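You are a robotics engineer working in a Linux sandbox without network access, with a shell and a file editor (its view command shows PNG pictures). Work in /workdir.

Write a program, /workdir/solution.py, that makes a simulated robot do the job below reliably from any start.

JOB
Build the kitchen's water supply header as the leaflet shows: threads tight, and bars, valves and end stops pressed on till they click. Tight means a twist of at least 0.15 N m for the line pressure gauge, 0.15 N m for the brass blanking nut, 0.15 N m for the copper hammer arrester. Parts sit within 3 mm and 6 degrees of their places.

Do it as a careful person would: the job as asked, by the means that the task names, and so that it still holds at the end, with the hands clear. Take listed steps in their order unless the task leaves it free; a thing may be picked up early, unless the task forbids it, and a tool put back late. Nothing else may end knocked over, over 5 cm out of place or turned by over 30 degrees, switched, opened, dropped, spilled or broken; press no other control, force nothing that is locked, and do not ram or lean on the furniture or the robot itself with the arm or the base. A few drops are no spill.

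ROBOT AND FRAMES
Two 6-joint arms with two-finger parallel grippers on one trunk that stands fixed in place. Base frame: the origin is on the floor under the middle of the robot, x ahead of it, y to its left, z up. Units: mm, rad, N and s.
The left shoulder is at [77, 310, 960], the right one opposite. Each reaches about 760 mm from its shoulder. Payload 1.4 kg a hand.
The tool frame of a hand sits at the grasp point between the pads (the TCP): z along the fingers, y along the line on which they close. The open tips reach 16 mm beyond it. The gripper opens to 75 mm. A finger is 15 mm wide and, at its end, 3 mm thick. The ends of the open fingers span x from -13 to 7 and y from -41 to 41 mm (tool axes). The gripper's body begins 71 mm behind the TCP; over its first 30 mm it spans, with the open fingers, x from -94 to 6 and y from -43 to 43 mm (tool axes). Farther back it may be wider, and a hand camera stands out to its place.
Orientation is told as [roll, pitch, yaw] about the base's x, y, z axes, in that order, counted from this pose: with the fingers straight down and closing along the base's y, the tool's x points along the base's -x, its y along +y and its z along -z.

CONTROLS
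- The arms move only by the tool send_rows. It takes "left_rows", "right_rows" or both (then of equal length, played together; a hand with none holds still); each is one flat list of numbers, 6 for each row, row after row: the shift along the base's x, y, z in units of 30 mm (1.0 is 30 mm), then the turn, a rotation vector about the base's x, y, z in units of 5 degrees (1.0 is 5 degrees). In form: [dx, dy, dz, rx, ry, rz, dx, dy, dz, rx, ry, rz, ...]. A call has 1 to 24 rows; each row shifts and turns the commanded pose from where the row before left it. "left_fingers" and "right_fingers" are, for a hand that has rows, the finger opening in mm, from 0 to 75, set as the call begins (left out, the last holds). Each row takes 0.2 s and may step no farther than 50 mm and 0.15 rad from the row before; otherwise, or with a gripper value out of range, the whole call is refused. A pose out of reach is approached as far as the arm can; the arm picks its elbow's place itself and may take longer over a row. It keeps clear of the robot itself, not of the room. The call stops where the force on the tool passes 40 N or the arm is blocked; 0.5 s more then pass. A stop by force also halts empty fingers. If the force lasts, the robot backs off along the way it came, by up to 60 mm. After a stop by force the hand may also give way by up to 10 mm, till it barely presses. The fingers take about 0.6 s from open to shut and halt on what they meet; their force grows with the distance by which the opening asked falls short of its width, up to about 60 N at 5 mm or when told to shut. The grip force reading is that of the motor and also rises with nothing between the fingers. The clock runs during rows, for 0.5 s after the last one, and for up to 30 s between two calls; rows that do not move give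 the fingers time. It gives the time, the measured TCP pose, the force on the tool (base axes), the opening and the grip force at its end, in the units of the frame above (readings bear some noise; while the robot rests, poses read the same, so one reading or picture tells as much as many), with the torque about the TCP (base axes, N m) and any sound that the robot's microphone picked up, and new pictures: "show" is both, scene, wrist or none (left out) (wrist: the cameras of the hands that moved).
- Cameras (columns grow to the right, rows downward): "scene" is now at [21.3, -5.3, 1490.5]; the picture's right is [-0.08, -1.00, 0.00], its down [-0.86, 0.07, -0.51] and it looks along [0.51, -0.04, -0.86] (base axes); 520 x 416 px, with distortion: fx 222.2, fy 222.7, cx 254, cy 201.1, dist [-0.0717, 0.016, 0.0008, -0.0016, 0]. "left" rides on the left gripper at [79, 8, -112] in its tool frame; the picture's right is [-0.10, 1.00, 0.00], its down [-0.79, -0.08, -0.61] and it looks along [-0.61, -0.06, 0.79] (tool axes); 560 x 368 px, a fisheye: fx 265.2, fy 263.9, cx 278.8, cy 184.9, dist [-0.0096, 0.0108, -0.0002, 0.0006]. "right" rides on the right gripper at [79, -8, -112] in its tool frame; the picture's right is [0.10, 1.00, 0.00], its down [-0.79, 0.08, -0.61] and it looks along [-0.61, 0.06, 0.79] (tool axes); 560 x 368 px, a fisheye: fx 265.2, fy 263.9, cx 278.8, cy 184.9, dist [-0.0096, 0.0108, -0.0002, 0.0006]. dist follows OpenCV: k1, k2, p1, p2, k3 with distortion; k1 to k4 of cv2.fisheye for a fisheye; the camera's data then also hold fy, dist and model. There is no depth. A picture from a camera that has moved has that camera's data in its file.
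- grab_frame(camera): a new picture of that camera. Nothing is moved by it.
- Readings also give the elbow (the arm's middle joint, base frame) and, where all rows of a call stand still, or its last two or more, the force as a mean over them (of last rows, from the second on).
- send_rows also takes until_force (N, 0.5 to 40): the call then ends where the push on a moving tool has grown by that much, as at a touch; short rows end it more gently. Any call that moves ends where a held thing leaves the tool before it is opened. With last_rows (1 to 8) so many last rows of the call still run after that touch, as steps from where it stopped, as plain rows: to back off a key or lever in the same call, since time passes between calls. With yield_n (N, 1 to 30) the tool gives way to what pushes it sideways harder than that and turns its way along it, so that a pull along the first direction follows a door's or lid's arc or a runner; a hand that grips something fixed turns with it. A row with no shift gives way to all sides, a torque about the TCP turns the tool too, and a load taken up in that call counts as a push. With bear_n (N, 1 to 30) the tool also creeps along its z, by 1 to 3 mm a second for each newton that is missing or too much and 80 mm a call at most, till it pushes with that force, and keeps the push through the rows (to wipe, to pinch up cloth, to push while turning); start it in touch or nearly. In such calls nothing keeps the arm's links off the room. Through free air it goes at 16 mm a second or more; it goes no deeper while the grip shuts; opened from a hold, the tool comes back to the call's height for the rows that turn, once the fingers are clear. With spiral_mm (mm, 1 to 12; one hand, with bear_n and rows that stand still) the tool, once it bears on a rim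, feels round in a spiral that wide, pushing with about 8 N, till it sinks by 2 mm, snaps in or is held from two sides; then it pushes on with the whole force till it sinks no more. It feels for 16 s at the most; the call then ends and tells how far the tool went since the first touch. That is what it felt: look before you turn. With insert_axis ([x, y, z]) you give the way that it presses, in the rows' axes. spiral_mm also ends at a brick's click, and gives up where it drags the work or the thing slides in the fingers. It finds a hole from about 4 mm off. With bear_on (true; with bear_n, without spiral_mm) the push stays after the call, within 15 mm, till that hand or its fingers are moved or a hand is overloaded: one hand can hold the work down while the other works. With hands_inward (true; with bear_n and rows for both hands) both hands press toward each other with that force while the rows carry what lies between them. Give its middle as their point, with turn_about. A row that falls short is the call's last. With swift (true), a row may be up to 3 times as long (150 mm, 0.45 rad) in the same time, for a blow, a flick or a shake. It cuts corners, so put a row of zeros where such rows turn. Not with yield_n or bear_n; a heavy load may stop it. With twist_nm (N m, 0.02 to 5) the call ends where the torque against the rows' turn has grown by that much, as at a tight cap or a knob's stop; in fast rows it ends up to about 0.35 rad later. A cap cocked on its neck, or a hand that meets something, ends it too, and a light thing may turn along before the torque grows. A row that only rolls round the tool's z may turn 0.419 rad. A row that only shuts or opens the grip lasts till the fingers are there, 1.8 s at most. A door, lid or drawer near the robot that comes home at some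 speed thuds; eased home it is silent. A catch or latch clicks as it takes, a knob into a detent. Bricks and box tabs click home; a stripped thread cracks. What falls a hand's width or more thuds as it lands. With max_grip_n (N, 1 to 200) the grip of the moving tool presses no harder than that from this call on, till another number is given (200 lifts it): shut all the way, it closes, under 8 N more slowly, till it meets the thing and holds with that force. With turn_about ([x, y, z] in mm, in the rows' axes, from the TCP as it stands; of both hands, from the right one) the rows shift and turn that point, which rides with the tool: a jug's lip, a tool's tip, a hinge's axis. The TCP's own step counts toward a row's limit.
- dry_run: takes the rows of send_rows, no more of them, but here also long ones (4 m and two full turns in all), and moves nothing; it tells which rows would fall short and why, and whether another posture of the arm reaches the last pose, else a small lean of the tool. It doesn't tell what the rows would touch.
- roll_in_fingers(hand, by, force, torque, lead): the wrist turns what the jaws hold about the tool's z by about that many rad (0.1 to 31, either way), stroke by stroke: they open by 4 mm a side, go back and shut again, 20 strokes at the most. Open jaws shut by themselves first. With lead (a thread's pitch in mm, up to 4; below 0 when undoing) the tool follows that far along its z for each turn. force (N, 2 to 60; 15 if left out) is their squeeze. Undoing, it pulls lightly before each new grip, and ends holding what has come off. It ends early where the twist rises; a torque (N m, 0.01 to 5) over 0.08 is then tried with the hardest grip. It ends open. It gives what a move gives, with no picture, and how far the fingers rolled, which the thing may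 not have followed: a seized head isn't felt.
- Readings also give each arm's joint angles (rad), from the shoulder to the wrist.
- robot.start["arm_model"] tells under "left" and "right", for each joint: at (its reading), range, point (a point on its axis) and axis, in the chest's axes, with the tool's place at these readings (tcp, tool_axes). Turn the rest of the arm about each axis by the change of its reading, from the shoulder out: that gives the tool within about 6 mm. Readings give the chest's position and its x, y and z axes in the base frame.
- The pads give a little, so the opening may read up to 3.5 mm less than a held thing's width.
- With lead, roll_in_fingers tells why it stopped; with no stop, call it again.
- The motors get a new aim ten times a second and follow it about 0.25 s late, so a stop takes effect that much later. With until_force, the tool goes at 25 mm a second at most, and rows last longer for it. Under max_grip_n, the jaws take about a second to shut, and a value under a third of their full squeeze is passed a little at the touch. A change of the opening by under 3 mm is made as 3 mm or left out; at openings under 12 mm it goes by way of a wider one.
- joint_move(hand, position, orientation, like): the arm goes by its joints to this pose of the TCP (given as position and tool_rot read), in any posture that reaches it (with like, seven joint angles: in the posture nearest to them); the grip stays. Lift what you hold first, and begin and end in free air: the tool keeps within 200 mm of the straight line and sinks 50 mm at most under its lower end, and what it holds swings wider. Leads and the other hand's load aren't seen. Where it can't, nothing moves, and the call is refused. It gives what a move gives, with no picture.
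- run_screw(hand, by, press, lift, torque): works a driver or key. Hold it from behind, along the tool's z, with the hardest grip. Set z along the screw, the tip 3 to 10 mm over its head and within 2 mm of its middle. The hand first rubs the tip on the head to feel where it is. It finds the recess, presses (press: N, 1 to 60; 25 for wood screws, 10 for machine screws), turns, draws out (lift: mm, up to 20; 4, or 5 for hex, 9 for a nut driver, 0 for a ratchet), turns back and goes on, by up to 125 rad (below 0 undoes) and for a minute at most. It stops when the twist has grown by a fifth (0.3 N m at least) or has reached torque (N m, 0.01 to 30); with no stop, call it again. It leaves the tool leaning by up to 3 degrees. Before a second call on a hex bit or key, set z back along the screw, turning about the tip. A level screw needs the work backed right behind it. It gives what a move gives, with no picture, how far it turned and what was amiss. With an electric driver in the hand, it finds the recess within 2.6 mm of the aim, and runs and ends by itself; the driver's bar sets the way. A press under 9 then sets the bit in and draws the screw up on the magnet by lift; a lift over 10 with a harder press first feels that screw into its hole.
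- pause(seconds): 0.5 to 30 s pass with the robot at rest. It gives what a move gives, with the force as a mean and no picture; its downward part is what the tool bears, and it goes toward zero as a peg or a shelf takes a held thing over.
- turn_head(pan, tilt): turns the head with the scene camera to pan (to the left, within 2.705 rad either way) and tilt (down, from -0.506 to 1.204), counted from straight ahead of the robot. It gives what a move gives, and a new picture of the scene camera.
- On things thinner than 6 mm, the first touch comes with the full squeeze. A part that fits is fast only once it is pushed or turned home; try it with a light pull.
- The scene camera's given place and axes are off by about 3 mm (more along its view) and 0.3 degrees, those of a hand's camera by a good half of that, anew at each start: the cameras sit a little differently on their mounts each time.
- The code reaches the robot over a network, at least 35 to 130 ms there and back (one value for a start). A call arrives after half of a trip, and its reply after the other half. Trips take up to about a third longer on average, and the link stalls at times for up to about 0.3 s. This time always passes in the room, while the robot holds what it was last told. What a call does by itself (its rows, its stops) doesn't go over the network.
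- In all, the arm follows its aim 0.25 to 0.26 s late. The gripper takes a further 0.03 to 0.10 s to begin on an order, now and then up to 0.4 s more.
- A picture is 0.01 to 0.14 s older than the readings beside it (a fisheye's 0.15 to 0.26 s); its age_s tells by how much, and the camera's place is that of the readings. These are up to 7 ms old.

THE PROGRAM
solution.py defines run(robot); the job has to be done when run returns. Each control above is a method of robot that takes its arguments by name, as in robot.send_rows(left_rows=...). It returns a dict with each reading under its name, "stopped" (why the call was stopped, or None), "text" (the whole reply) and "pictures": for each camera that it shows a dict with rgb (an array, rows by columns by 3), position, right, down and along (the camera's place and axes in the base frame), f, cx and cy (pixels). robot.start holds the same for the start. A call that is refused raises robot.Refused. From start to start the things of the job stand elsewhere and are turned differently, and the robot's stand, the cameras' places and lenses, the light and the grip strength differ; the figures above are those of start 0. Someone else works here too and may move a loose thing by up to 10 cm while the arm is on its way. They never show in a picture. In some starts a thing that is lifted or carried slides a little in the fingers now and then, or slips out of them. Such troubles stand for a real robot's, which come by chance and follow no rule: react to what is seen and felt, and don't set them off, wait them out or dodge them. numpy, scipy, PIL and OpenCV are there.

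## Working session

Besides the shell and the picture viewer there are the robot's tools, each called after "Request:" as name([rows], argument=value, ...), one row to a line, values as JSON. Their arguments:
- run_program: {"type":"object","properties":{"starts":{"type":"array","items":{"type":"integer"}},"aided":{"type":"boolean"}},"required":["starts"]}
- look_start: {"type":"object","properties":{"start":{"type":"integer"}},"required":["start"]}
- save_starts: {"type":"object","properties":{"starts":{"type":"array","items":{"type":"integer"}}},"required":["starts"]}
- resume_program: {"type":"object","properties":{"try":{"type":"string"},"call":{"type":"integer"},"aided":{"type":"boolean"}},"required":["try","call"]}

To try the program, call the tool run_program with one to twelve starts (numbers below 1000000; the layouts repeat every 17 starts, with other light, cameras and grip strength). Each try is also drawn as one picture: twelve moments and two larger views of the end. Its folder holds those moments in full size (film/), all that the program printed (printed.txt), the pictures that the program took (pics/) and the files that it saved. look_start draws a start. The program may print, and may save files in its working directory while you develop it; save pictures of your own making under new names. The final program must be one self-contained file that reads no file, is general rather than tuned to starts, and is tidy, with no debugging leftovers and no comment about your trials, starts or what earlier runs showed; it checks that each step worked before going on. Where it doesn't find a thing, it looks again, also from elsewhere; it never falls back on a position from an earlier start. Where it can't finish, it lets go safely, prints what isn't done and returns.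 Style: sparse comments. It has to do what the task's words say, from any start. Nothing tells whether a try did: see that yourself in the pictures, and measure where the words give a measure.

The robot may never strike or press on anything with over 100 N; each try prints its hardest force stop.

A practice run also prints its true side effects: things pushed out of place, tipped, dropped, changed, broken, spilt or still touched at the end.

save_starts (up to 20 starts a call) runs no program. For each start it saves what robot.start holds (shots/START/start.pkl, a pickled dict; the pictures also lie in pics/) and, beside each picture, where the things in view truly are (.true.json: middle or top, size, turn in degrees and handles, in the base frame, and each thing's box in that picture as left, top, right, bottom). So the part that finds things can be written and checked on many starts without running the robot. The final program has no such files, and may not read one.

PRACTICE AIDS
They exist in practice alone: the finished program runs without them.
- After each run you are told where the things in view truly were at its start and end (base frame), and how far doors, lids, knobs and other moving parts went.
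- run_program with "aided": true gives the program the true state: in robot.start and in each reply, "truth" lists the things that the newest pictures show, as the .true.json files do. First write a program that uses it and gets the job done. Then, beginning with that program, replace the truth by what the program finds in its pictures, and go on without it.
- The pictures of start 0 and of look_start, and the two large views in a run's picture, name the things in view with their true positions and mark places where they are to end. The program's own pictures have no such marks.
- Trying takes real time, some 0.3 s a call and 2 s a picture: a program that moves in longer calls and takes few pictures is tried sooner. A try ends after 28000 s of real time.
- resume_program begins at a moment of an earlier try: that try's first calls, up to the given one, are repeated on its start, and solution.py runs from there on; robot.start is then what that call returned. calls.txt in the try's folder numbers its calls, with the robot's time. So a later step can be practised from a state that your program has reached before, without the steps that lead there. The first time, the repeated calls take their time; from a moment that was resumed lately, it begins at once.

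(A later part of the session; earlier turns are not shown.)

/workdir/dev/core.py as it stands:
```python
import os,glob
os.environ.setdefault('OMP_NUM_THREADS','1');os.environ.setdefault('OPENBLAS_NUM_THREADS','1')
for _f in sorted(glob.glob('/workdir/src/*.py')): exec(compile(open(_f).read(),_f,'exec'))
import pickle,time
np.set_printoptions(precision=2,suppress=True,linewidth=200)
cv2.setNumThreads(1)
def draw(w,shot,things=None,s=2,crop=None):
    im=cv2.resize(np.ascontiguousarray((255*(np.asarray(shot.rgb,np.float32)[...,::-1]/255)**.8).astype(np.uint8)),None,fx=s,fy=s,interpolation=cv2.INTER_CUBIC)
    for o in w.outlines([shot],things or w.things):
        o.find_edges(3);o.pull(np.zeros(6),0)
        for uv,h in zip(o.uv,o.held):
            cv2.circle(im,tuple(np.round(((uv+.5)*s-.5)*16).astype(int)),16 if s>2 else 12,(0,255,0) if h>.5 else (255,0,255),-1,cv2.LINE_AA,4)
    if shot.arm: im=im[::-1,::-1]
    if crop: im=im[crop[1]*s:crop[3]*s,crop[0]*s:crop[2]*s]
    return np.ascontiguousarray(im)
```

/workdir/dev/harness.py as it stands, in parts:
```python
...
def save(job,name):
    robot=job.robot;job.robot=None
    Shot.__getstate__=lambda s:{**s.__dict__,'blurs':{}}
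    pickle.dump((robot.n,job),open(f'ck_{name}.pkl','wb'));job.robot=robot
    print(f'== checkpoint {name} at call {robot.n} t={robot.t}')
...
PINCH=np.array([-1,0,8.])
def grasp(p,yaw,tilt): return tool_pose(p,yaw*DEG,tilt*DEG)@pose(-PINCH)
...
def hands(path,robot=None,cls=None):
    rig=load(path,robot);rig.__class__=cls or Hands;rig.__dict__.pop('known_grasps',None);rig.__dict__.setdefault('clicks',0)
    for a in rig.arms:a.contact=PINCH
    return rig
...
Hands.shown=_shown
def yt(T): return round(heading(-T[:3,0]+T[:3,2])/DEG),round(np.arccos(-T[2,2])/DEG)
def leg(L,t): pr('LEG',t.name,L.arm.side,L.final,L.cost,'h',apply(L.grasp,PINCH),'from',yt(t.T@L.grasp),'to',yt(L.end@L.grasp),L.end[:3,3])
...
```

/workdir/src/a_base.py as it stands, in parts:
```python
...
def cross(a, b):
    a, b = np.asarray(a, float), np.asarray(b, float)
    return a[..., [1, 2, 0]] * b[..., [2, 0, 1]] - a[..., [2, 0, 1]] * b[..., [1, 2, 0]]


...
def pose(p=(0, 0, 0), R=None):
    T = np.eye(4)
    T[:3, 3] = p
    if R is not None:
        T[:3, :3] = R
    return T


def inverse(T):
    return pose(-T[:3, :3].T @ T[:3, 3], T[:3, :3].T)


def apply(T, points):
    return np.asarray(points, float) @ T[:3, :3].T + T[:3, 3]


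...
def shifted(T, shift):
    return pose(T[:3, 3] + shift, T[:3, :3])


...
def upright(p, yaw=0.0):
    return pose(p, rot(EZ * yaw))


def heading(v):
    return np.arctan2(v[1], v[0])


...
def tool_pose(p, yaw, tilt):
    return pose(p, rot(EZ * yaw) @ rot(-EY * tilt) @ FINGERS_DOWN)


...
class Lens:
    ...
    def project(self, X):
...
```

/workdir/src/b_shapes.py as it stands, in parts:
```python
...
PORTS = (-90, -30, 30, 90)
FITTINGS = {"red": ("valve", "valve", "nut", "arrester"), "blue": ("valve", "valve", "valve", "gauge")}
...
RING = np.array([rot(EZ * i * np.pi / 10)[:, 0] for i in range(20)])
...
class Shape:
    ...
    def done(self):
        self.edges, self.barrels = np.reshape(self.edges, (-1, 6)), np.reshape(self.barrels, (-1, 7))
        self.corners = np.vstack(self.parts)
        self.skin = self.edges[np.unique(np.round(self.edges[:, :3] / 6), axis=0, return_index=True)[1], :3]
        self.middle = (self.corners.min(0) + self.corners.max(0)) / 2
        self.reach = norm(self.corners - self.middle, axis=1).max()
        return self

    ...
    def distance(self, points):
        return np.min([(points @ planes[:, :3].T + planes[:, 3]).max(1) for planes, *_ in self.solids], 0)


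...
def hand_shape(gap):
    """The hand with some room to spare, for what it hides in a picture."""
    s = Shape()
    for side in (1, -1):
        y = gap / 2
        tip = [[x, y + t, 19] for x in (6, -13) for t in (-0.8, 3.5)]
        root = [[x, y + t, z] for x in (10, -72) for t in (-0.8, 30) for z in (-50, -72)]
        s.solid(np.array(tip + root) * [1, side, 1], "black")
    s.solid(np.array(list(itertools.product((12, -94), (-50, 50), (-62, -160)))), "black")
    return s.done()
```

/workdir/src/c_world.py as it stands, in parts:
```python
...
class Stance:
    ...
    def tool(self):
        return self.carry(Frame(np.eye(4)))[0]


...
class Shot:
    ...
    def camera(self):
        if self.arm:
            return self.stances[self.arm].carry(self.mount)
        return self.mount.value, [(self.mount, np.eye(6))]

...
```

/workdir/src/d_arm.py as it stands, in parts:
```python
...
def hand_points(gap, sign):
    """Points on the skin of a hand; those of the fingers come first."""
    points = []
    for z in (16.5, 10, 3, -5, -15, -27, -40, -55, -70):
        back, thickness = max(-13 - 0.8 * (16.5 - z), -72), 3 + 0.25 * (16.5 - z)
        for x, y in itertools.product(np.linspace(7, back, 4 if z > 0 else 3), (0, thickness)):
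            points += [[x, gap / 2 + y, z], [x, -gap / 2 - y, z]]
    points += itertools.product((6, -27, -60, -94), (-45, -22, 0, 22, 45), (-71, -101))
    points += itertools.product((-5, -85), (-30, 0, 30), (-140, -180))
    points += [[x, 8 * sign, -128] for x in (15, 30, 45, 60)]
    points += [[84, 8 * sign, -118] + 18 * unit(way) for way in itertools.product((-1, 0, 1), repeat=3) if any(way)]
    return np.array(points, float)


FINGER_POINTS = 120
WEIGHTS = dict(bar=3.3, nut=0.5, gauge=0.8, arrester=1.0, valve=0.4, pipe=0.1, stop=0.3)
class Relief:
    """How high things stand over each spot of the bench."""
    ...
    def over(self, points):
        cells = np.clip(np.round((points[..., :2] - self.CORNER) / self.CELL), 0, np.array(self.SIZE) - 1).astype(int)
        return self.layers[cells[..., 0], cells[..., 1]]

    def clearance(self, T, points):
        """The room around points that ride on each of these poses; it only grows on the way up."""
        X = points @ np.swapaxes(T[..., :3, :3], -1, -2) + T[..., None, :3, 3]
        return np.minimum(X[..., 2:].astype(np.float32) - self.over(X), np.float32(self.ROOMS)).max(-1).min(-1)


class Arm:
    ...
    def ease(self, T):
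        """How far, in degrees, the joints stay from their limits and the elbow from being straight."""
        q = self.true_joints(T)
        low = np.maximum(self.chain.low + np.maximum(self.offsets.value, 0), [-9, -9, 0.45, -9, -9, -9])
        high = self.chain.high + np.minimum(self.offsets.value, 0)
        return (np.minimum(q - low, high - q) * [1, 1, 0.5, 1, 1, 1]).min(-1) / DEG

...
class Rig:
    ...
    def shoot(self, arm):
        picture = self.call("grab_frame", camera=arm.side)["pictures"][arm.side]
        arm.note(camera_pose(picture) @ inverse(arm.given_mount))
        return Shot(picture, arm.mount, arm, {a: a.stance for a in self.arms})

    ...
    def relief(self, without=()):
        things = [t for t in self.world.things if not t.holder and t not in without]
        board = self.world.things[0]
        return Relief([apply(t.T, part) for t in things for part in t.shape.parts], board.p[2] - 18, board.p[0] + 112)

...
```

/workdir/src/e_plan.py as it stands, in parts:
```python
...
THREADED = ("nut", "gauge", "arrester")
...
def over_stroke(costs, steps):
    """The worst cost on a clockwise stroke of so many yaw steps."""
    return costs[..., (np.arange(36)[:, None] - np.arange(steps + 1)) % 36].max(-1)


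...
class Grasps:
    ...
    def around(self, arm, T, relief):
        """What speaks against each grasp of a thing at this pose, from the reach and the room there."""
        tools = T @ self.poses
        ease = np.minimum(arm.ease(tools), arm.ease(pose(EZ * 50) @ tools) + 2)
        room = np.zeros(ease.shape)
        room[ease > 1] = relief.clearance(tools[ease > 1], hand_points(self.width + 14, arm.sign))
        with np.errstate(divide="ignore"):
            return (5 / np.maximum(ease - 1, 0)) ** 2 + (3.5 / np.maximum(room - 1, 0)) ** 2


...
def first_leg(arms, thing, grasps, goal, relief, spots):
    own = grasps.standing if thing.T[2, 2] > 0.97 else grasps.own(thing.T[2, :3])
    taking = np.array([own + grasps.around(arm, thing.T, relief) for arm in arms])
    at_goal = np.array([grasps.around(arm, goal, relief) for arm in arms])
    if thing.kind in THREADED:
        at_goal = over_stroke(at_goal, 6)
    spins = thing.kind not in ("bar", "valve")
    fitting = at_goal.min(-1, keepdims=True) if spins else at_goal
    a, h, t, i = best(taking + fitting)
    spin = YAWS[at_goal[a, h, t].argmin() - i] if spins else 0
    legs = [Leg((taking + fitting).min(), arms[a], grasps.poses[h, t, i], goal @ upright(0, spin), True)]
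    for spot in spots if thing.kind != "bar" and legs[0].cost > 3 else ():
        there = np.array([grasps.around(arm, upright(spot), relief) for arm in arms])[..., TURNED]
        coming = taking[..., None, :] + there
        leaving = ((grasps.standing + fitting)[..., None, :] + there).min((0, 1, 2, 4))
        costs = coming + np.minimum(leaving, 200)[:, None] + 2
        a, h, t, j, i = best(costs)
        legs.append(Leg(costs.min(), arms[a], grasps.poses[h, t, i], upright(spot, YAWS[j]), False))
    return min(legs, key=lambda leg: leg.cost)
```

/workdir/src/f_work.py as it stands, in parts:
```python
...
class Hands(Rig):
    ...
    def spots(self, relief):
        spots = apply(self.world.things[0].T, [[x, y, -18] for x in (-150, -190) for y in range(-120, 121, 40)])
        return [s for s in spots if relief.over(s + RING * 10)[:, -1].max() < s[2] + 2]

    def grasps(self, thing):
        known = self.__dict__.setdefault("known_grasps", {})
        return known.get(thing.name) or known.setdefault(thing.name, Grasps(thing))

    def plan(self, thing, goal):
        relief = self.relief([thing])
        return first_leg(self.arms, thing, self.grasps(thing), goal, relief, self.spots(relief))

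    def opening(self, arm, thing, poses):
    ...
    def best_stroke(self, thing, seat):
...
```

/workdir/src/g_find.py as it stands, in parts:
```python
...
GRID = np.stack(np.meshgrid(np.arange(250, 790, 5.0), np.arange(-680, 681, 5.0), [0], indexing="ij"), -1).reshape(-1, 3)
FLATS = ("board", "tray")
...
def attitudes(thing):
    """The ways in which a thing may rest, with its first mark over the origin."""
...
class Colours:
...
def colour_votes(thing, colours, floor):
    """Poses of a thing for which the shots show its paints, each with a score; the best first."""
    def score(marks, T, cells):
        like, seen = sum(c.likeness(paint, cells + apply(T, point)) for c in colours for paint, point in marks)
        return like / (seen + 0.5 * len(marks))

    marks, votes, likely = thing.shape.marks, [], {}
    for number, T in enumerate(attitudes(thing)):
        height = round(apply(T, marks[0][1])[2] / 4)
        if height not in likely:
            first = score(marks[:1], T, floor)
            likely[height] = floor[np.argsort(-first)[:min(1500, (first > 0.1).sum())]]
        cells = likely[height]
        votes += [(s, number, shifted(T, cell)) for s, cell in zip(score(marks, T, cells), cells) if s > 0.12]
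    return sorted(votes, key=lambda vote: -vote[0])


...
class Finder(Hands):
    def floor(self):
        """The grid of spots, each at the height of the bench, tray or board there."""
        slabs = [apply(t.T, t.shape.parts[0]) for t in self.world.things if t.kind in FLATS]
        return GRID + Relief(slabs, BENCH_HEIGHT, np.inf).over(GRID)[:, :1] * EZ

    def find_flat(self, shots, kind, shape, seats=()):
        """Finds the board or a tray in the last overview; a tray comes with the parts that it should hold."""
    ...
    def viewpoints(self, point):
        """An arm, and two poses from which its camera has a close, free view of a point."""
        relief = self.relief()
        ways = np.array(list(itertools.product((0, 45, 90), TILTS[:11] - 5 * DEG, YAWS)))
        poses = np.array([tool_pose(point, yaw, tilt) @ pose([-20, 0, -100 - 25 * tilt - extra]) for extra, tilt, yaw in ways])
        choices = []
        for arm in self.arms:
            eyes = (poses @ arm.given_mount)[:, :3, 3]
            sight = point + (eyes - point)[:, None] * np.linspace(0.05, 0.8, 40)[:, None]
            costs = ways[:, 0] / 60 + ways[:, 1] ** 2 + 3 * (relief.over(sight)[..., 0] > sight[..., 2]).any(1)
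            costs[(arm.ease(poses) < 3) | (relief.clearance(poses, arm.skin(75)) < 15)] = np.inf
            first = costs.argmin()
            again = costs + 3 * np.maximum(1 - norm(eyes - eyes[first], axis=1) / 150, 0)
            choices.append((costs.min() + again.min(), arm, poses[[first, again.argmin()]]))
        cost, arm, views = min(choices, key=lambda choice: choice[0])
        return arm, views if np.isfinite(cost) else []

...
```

```bash
cd /workdir; python3 - <<'E'
p='/workdir/src/g_find.py';s=open(p).read()
s=s.replace('''        cells = likely[height]
        votes += [(s, number, shifted(T, cell)) for s, cell in zip(score(marks, T, cells), cells) if s > 0.12]''','''        cells = likely[height]
        scores = score(marks, T, cells) - score(halo, pose(apply(T, thing.shape.middle) * [1, 1, 0]), cells)
        votes += [(s, number, shifted(T, cell)) for s, cell in zip(scores, cells) if s > 0.12]''')
s=s.replace('''    for number, T in enumerate(attitudes(thing)):''','''    halo = [(marks[0][0], point) for point in RING[::3] * (thing.shape.reach + 15)]
    for number, T in enumerate(attitudes(thing)):''')
s=s.replace('''        slabs = [apply(t.T, t.shape.parts[0]) for t in self.world.things if t.kind in FLATS]
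        return GRID + Relief(slabs, BENCH_HEIGHT, np.inf).over(GRID)[:, :1] * EZ''','''        slabs = [apply(t.T, t.shape.parts[0]) for t in self.world.things if t.kind in FLATS]
        x, y, _ = apply(inverse(self.world.things[0].T), GRID).T
        grid = GRID[(x > -255) & (x < 150) & (abs(y) < 640)]
        return grid + Relief(slabs, BENCH_HEIGHT, np.inf).over(grid)[:, :1] * EZ''')
open(p,'w').write(s)
p='/workdir/src/e_plan.py';s=open(p).read()
s=s.replace("at_goal = over_stroke(at_goal, 6)","at_goal = over_stroke(at_goal, 3)").replace("arm.ease(pose(EZ * 50) @ tools) + 2","arm.ease(pose(EZ * 35) @ tools) + 2")
open(p,'w').write(s)
E
cat > dev/t5.py <<'E'
from harness import *
def seq(rig):
    w=rig.world;B=w.things[0].T
    bars={c:B@upright([x,0,8.4],-np.pi/2) for c,x in (('red',50),('blue',-50))}
    port=lambda c,i,h=0:bars[c]@upright([PORTS[i],0,27.8+h],-np.pi/2)
    V=[('red',1),('red',0),('blue',1),('blue',2),('blue',0)]
    yield from [('bar',c,bars[c]) for c in bars]
    yield 'nut','',port('red',2);yield 'gauge','',port('blue',3)
    yield from [('valve',c,port(c,i)) for c,i in V]
    yield 'arrester','',port('red',3)
    yield from [('pipe',c,port(c,i,37)) for c,i in V]
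    yield from [('stop','',port(c,i,93.4)) for c,i in V]
def sim(path):
    rig=hands(path,None,Finder);w=rig.world;done=[];print('==',path,w.things[0].p)
    for kind,col,goal in seq(rig):
        t0=time.time();C=[t for t in w.things if (t.kind,t.colour)==(kind,col) and t not in done];txt=''
        for k in range(3):
            L,t=min(((rig.plan(t,goal),t) for t in C),key=lambda x:x[0].cost);C=[t]
            txt+=f' {L.arm.side[0]}{"L" if t.T[2,2]<.9 else ""} c{L.cost:.1f} h{apply(L.grasp,PINCH)[2]:.0f} {yt(t.T@L.grasp)}>{yt(L.end@L.grasp)}'
            t.frame.value=L.end
            if L.final:break
        if kind in THREADED:
            a,g,ang=rig.best_stroke(t,goal);txt+=f' stroke {a.side[0]} {ang/DEG:.0f} {yt(g)} h{apply(g,PINCH)[2]:.0f}'
        done.append(t)
        if '-v' in sys.argv or kind in THREADED or L.cost>3 or k or 'L' in txt:print(t.name,txt,round(time.time()-t0,1))
for a in sys.argv[1:]:
    if a!='-v':sim(a)
E
cd dev; (python3 t5.py 022_start40/ck_found.pkl 022_start46/ck_found.pkl > /tmp/a.txt 2>&1 & python3 t5.py 022_start48/ck_found.pkl 022_start43/ck_found.pkl; wait; cat /tmp/a.txt)
```

```text
== 022_start48/ck_found.pkl [590.02  49.16 757.43]
nut  l cinf h15 (-23, 5)>(180, 5) stroke r 60 (60, 50) h18 0.6
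gauge  r c0.4 h39 (9, 40)>(40, 40) stroke r 120 (90, 40) h39 0.3
red valve  r c3.0 h40 (84, 30)>(-10, 30) l c0.5 h40 (0, 45)>(-20, 45) 2.4
red valve  lL cinf h40 (-96, 101)>(180, 5) 1.1
blue valve  r c2.7 h40 (62, 45)>(0, 45) l c0.3 h40 (10, 20)>(-20, 20) 1.0
arrester  l c1.9 h80 (3, 55)>(-10, 55) stroke r 90 (70, 55) h62 0.3
stop  lL cinf h16 (-57, 88)>(180, 5) 0.5
== 022_start43/ck_found.pkl [585.41  54.36 757.44]
nut  l c1.6 h18 (20, 45)>(-10, 45) stroke l 60 (0, 45) h18 0.2
gauge  l c0.3 h39 (100, 35)>(-20, 35) stroke r 120 (90, 45) h39 0.2
red valve  r c2.7 h40 (86, 5)>(-50, 5) l c0.5 h40 (-70, 40)>(-20, 40) 1.6
red valve  r c2.9 h40 (75, 30)>(0, 30) l c0.4 h40 (-10, 40)>(-20, 40) 0.7
blue valve  r c2.7 h40 (55, 45)>(20, 45) l c0.3 h40 (50, 15)>(0, 15) 0.7
arrester  l c1.5 h62 (-31, 55)>(0, 55) stroke r 90 (70, 55) h45 0.2
stop  lL cinf h16 (129, 90)>(-180, 5) 0.5
== 022_start40/ck_found.pkl [589.32  -1.74 757.35]
nut  r c1.5 h18 (85, 50)>(40, 50) stroke r 90 (70, 50) h18 0.3
gauge  r c0.3 h39 (55, 35)>(50, 35) stroke r 120 (80, 30) h39 0.3
red valve  lL cinf h40 (136, 70)>(180, 5) 1.2
arrester  l c2.6 h45 (2, 25)>(-30, 25) r c0.4 h45 (0, 45)>(40, 45) stroke r 90 (70, 50) h45 1.3
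== 022_start46/ck_found.pkl [586.98  -0.72 757.32]
nut  l c1.7 h18 (-57, 55)>(0, 55) stroke r 60 (50, 50) h18 0.2
gauge  r c0.4 h39 (29, 40)>(40, 40) stroke r 120 (80, 35) h39 0.2
red valve  lL cinf h40 (-44, 92)>(180, 5) 1.1
blue valve  lL cinf h40 (-141, 90)>(180, 5) 1.1
arrester  l c2.6 h45 (-1, 25)>(-70, 25) r c0.4 h45 (-20, 45)>(40, 45) stroke r 90 (70, 55) h62 1.2
```

```bash
cd /workdir; cat > solution.py <<'E'
import sys; sys.path.insert(0,'/workdir/dev')
from harness import *
def run(robot):
    rig=hands('022_start48/ck_found.pkl',robot,Finder);w=rig.world;L,R=rig.arms
    L.go(tool_pose((420,40,900),0,10*DEG),rig.relief(),40)
    S=[]
    for p,y,t in (((410,-50,925),90,35),((440,-55,935),70,35)):
        R.go(tool_pose(p,y*DEG,t*DEG),rig.relief(),75);S.append(rig.shoot(R))
    rig.shots=S;save(rig,'tip')
    ims=[]
    for sh in S:
        T=sh.stances[L].tool();xs,zs=np.meshgrid(np.arange(40,-100,-.2),np.arange(-85,30,.2))
        P=apply(inverse(sh.camera()[0])@T,np.stack([xs,0*xs-L.gap/2,zs],-1));uv=sh.lens.project(P).astype(np.float32)
        im=cv2.remap(sh.rgb,uv[...,0],uv[...,1],cv2.INTER_CUBIC)[...,::-1];im=np.ascontiguousarray((255*(im/255)**.6).astype(np.uint8))
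        for x,y,z in hand_points(L.gap,1):
            if y<0:cv2.circle(im,(int((40-x)*5),int((z+85)*5)),2,(0,255,0),-1)
        cv2.circle(im,(200,425),4,(0,0,255),-1);ims.append(im)
    cv2.imwrite('/workdir/v/a.png',np.hstack(ims))
E
```

```text
(no output)
```

Request:
resume_program(try="022_start48", call=63)

```text
start 48: the program ran to its end; ended at 139 s after 5 calls; force stops 0; side effects: none; picture: runs/023_start48/film.png
truly, at the start (base frame, mm): red test pipe middle [412.0, -184.0, 787.0], turned -88.0 degrees; red test pipe middle [580.0, -179.0, 787.0], turned -88.0 degrees; blue test pipe middle [468.0, -183.0, 787.0], turned -88.0 degrees; blue test pipe middle [636.0, -177.0, 787.0], turned -88.0 degrees; blue test pipe middle [524.0, -181.0, 787.0], turned -88.0 degrees; red header bar middle [546.0, 444.0, 773.0], turned -2.0 degrees; red push-fit valve middle [369.0, -259.0, 755.0], turned -165.0 degrees; brass end stop middle [377.0, 310.0, 752.0], turned 84.0 degrees; red push-fit valve middle [582.0, -251.0, 779.0], turned 2.0 degrees; brass end stop middle [599.0, 300.0, 763.0], turned -92.0 degrees; blue header bar middle [528.0, -319.0, 773.0], turned 2.0 degrees; blue push-fit valve middle [470.0, -255.0, 779.0], turned 2.0 degrees; brass end stop middle [487.0, 304.0, 763.0], turned -92.0 degrees; blue push-fit valve middle [638.0, -249.0, 779.0], turned 2.0 degrees; brass end stop middle [655.0, 298.0, 763.0], turned -92.0 degrees; blue push-fit valve middle [526.0, -253.0, 779.0], turned 2.0 degrees
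truly, at the end (base frame, mm): red test pipe middle [412.0, -184.0, 787.0], turned -88.0 degrees; red test pipe middle [580.0, -179.0, 787.0], turned -88.0 degrees; blue test pipe middle [468.0, -183.0, 787.0], turned -88.0 degrees; blue test pipe middle [524.0, -181.0, 787.0], turned -88.0 degrees; red header bar middle [546.0, 444.0, 773.0], turned -2.0 degrees; red push-fit valve middle [369.0, -259.0, 755.0], turned -165.0 degrees; brass end stop middle [377.0, 310.0, 752.0], turned 84.0 degrees; red push-fit valve middle [582.0, -251.0, 779.0], turned 2.0 degrees; brass end stop middle [599.0, 300.0, 763.0], turned -92.0 degrees; blue header bar middle [528.0, -319.0, 773.0], turned 2.0 degrees; blue push-fit valve middle [470.0, -255.0, 779.0], turned 2.0 degrees; brass end stop middle [487.0, 304.0, 763.0], turned -92.0 degrees; blue push-fit valve middle [638.0, -249.0, 779.0], turned 2.0 degrees; brass end stop middle [655.0, 298.0, 763.0], turned -92.0 degrees; blue push-fit valve middle [526.0, -253.0, 779.0], turned 2.0 degrees; brass end stop middle [543.0, 302.0, 763.0], turned -92.0 degrees
  #67  ['right hand out of reach, approached as far as the arm can: row 2 (row 2: the arm would meet the other arm; short by 11.0 mm and 0.087 rad)']
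== checkpoint tip at call 68 t=139.1
```

View /workdir/v/a.png

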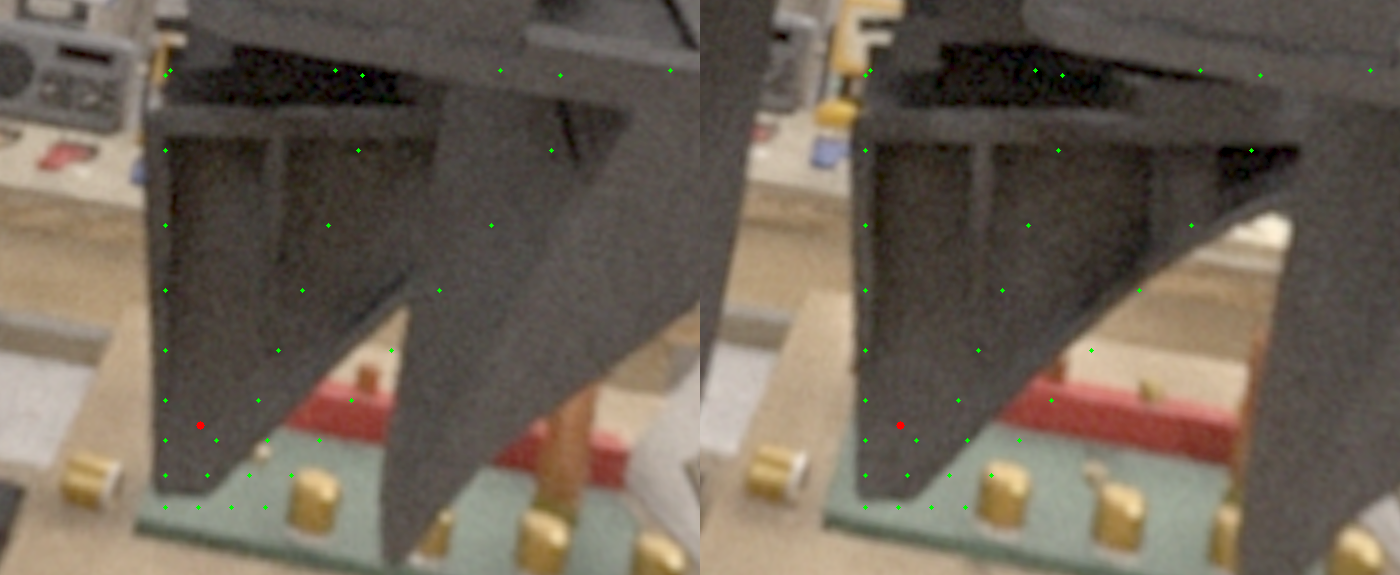

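```bash
cd /workdir; python3 - <<'E'
p='/workdir/src/d_arm.py';s=open(p).read()
s=s.replace('''    for z in (16.5, 10, 3, -5, -15, -27, -40, -55, -70):
        back, thickness = max(-13 - 0.8 * (16.5 - z), -72), 3 + 0.25 * (16.5 - z)
        for x, y in itertools.product(np.linspace(7, back, 4 if z > 0 else 3), (0, thickness)):''','''    for z, back in ((16, -4), (10, -9), (3, -15), (-5, -23), (-15, -33), (-27, -45), (-40, -64), (-52, -84), (-68, -90)):
        for x, y in itertools.product(np.linspace(7, back, 3 if z > -20 else 4), (0, 3 + 0.25 * (16 - z))):''')
s=s.replace("FINGER_POINTS = 120","FINGER_POINTS = 124")
open(p,'w').write(s)
p='/workdir/src/b_shapes.py';s=open(p).read()
s=s.replace("for x in (6, -13) for t in (-0.8, 3.5)]","for x in (8.5, -6) for t in (-0.8, 3.5)]").replace("tip = [[x, y + t, 19]","tip = [[x, y + t, 18]").replace("for x in (10, -72) for t","for x in (10, -80) for t")
s=s.replace('''        return np.min([(points @ planes[:, :3].T + planes[:, 3]).max(1) for planes, *_ in self.solids], 0)''','''        return np.min([(points @ planes[:, :3].T + planes[:, 3]).max(-1) for planes, *_ in self.solids], 0)''')
open(p,'w').write(s)
E
cat > src/e_plan.py <<'E'
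# ---------------------------------------------------------------- choosing grasps

PINCH, SHALLOW_PINCH = np.array([-1, 0, 8.0]), np.array([1, 0, 11.5])
YAWS = np.arange(36) * 10 * DEG
SPINS = np.array([upright(0, yaw) for yaw in YAWS])
TURNED = (np.arange(36)[:, None] + np.arange(36)) % 36
WIDTHS = dict(bar=15.4, nut=27, gauge=49.2, arrester=24.6, valve=26, pipe=15.4, stop=24.6)
HEIGHTS = dict(nut=(14, 17, 20), gauge=(39, 43), arrester=(45, 60, 75), valve=(40, 46, 52), pipe=(52, 60, 68), stop=(16, 20))
THREADED = ("nut", "gauge", "arrester")


def stands(T):
    return T[2, 2] > 0.95


def span(thing, grasp):
    """How wide a thing is between the pads: across it, or from end to end."""
    return 2 * thing.shape.middle[2] if abs(grasp[2, 1]) > 0.8 else WIDTHS[thing.kind]


def pinch_points(thing, standing):
    """Where the pads may take a thing, and what speaks against each place."""
    if thing.kind == "bar":
        return [((PORTS[i], 0, 41), 0) for i in (1, 2) if FITTINGS[thing.colour][i] == "valve"]
    heights = HEIGHTS[thing.kind] if standing or thing.kind == "gauge" else (thing.shape.middle[2], *HEIGHTS[thing.kind][:2])
    return [((0, 0, z), 0.25 * i * i if standing else 0) for i, z in enumerate(heights)]


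def over_stroke(costs, steps):
    """The worst cost on a clockwise stroke of so many yaw steps."""
    return costs[..., (np.arange(36)[:, None] - np.arange(steps + 1)) % 36].max(-1)


def best(costs):
    return np.unravel_index(costs.argmin(), costs.shape)


class Grasps:
    """The ways to hold a thing, each at all yaws around it, with a cost for each."""

    def __init__(self, thing, standing):
        tilts = np.arange(0, 76, 5) if standing else np.arange(-180, 180, 7.5)
        pinches = [(PINCH, 0)] + [(SHALLOW_PINCH, 1)] * (not standing or thing.kind in ("nut", "stop"))
        ways = [(pose(point) @ SPINS @ tool_pose(0, 0, tilt * DEG) @ pose(-pinch), cost + more)
                for point, cost in pinch_points(thing, standing) for pinch, more in pinches for tilt in tilts]
        if not standing and thing.kind in ("valve", "stop", "nut"):
            ways += [(pose(EZ * thing.shape.middle[2]) @ SPINS @ pose(-EY * pinch[2] * way, rot(EX * way * np.pi / 2) @ FINGERS_DOWN), 1 + more)
                     for way in (1, -1) for pinch, more in pinches]
        self.poses = np.array([poses for poses, _ in ways])
        self.widths = np.array([span(thing, G) for G in self.poses[:, 0]])
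        hands = {width: hand_shape(width + 5) for width in set(self.widths)}
        room = np.array([hands[width].distance((thing.shape.skin - G[:, None, :3, 3]) @ G[:, :3, :3]).min(-1)
                         for G, width in zip(self.poses, self.widths)])
        self.base = np.where(room > 0.3, np.array([cost for _, cost in ways])[:, None], np.inf)

    def around(self, arm, T, relief):
        """What speaks against each grasp of a thing at this pose, from the reach and the room there."""
        tools = T @ self.poses
        tilt, lean = np.arccos(np.clip(-tools[..., 2, 2], -1, 1)), abs(tools[..., 2, 1])
        ease, room, able = np.zeros(tilt.shape), np.zeros(tilt.shape), (tilt < 76 * DEG) & (lean < 0.45)
        ease[able] = np.minimum(arm.ease(tools[able]), arm.ease(pose(EZ * 35) @ tools[able]) + 2)
        for width in set(self.widths):
            able = (ease > 1) & (self.widths == width)[:, None]
            room[able] = relief.clearance(tools[able], hand_points(width + 7, arm.sign))
        with np.errstate(divide="ignore"):
            return (5 / np.maximum(ease - 1, 0)) ** 2 + (4 / np.maximum(room, 0)) ** 2 + 0.2 * tilt ** 2 + 8 * lean ** 2


class Leg:
    """One trip of a thing in one hand; it ends at the thing's place or at a rest on the way."""

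    def __init__(self, cost, arm, grasp, end, final):
        self.cost, self.arm, self.grasp, self.end, self.final = cost, arm, grasp, end, final


def rests(thing, spots):
    """Poses in which a thing can be left for a new grasp, each with a cost for every spin about its axis."""
    found = [(upright(spot), np.zeros(36)) for spot in spots if thing.kind != "bar"]
    if not stands(thing.T) and thing.kind not in ("bar", "gauge"):
        for spot, yaw in itertools.product(spots[::max(1, len(spots) // 2)], YAWS[::3]):
            T = pose(spot + EZ * WIDTHS[thing.kind] / 2, rot(EZ * yaw) @ rot(EY * np.pi / 2)) @ pose(-EZ * thing.shape.middle[2])
            rolls = (abs((T @ SPINS)[:, 2, 0] + 0.1) > 0.2) & (thing.kind == "valve")
            found.append((T, np.where(rolls, np.inf, 1 + np.sin(yaw) ** 2)))
    return found


def first_leg(arms, thing, grasps, goal, relief, spots, toll):
    """The first trip on the cheapest way to the goal, with up to two rests that each cost a toll."""
    def costs(T):
        return np.array([grasps.around(arm, T, relief) for arm in arms], np.float32)

    taking, stations = grasps.base + costs(thing.T), []
    spins = np.where((YAWS > 0) & (thing.kind in ("bar", "valve")), np.inf, 0)
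    ends = [(goal, over_stroke(costs(goal), 3 * (thing.kind in THREADED)), spins)]
    for count in range(3):
        onward = np.min([(table[..., TURNED] + left[:, None]).min(-2) for _, table, left in ends], 0)
        if count == 2 or (taking + onward).min() < 1 + toll * (count + 1):
            break
        stations = stations or [(T, costs(T), extra) for T, extra in rests(thing, spots)]
        leaving = (grasps.base + onward)[..., None, :]
        ends[1:] = [(T, table, toll + extra + (table[..., TURNED] + leaving).min((0, 1, 3))) for T, table, extra in stations]
    a, n, i = best(taking + onward)
    end, spin = best(np.array([table[a, n, TURNED[i]] + left for _, table, left in ends]))
    return Leg((taking + onward).min(), arms[a], grasps.poses[n, i], ends[end][0] @ SPINS[spin], end == 0)
E
python3 - <<'E'
p='/workdir/src/f_work.py';s=open(p).read()
s=s.replace('''        known = self.__dict__.setdefault("known_grasps", {})
        return known.get(thing.name) or known.setdefault(thing.name, Grasps(thing))

    def plan(self, thing, goal):
        relief = self.relief([thing])
        return first_leg(self.arms, thing, self.grasps(thing), goal, relief, self.spots(relief))''','''        known = self.__dict__.setdefault("known_grasps", {})
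        key = thing.name, stands(thing.T)
        return known.get(key) or known.setdefault(key, Grasps(thing, key[1]))

    def plan(self, thing, goal, toll=2):
        relief = self.relief([thing])
        return first_leg(self.arms, thing, self.grasps(thing), goal, relief, self.spots(relief), toll)''')
s=s.replace("relief.over(s + RING * 10)","relief.over(s + RING * 16)")
open(p,'w').write(s)
p='/workdir/src/g_find.py';s=open(p).read()
s=s.replace("TILTS[:11] - 5 * DEG","np.arange(0, 51, 5) * DEG")
open(p,'w').write(s)
p='/workdir/dev/t5.py';s=open(p).read()
s=s.replace("            L,t=min(((rig.plan(t,goal),t) for t in C),key=lambda x:x[0].cost);C=[t]","""            C=[t for t in C if stands(t.T)] or C
            L,t=min(((rig.plan(t,goal),t) for t in C),key=lambda x:x[0].cost);C=[t]
            if kind=='valve' and not stands(t.T):
                T=t.T;t.frame.value=T@pose(EZ*58,rot(EX*np.pi));L2=rig.plan(t,goal);txt+=f' [{L.cost:.1f} {L2.cost:.1f}]'
                if L2.cost<L.cost:L=L2
                else:t.frame.value=T""").replace("h{apply(L.grasp,PINCH)[2]:.0f} ","h{apply(L.grasp,PINCH)[2]:.0f}{\"E\"*int(abs(L.grasp[2,1])>.8)} ")
open(p,'w').write(s)
p='/workdir/dev/harness.py';s=open(p).read()
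s=s.replace("def yt(T): return round(heading(-T[:3,0]+T[:3,2])/DEG),round(np.arccos(-T[2,2])/DEG)","def yt(T): return round(heading(cross(T[:3,1],EZ))/DEG),round(np.arctan2(-T[2,0],-T[2,2])/DEG),*([round(np.arcsin(T[2,1])/DEG)] if abs(T[2,1])>.05 else [])")
open(p,'w').write(s)
E
cd dev; (python3 t5.py 022_start40/ck_found.pkl 022_start46/ck_found.pkl > /tmp/a.txt 2>&1 & python3 t5.py 022_start48/ck_found.pkl 022_start43/ck_found.pkl; wait; cat /tmp/a.txt)
```

```text
== 022_start48/ck_found.pkl [590.02  49.16 757.43]
nut  l c3.3 h21 (-63, 50)>(0, 50) stroke r 60 (60, 50) h17 1.9
gauge  r c0.4 h39 (9, 40)>(50, 40) stroke r 120 (90, 45) h39 0.2
red valve  r c2.8 h40 (-26, 20)>(120, 20) l c0.5 h40 (-110, 45)>(-10, 45) 1.2
red valve  [4.8 4.3] rL c4.3 h50 (-53, -25)>(120, 52) l c0.5 h40 (-120, 40)>(0, 40) 7.2
blue valve  r c2.7 h40 (62, 45)>(0, 45) l c0.3 h40 (10, 20)>(-20, 20) 1.2
arrester  l c2.0 h75 (-17, 60)>(0, 60) stroke r 90 (70, 55) h60 0.2
stop  lL c2.4 h19 (-7, 21)>(90, -67) 0.3
== 022_start43/ck_found.pkl [585.41  54.36 757.44]
nut  l c1.7 h17 (40, 45)>(-10, 45) stroke l 60 (0, 45) h17 0.4
gauge  l c0.4 h39 (100, 35)>(-20, 35) stroke r 120 (90, 45) h39 0.2
red valve  r c2.6 h40 (86, 5)>(-50, 5) l c0.5 h40 (-70, 40)>(-20, 40) 2.2
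red valve  r c2.8 h40 (45, 25)>(-30, 25) l c0.4 h40 (-10, 40)>(-20, 40) 1.1
blue valve  r c2.7 h40 (55, 45)>(0, 45) l c0.3 h40 (10, 20)>(-20, 20) 1.2
arrester  l c1.5 h60 (-31, 55)>(0, 55) stroke r 90 (70, 55) h45 0.2
stop  lL c9.6 h15 (-1, 38, 4)>(-30, 38) rL c2.0 h13 (-30, -15)>(30, 75) 3.8
== 022_start40/ck_found.pkl [589.32  -1.74 757.35]
nut  r c1.6 h17 (85, 45)>(40, 45) stroke r 90 (70, 50) h17 0.4
gauge  r c0.3 h39 (55, 35)>(50, 35) stroke r 120 (80, 35) h39 0.2
red valve  [11.0 inf] rL c11.0 h49 (13, -4, 10)>(50, 68) l c0.5 h40 (-90, 40)>(-20, 40) 5.7
arrester  l c2.6 h45 (2, 25)>(-30, 25) r c0.4 h45 (10, 40)>(40, 40) stroke r 90 (70, 50) h45 0.9
== 022_start46/ck_found.pkl [586.98  -0.72 757.32]
nut  l c1.8 h17 (-57, 55)>(0, 55) stroke r 90 (70, 55) h20 0.2
gauge  r c0.4 h39 (39, 35)>(50, 35) stroke r 120 (80, 35) h39 0.1
red valve  [85.5 84.3] rL c84.3 h29E (-3, 35)>(-60, 10) [77.2 84.1] lL c77.2 h49 (-150, -23, 20)>(30, 68) l c0.5 h40 (-100, 40)>(-10, 40) 13.3
blue valve  [84.4 inf] rL c84.4 h29E (-1, 38)>(60, 50) [77.2 inf] rL c77.2 h49 (150, -23, 20)>(90, 68) l c0.3 h40 (-50, 20)>(-20, 20) 13.6
arrester  l c2.6 h45 (-1, 25)>(-50, 25) r c0.4 h45 (80, 45)>(40, 45) stroke r 90 (70, 55) h60 1.2
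```

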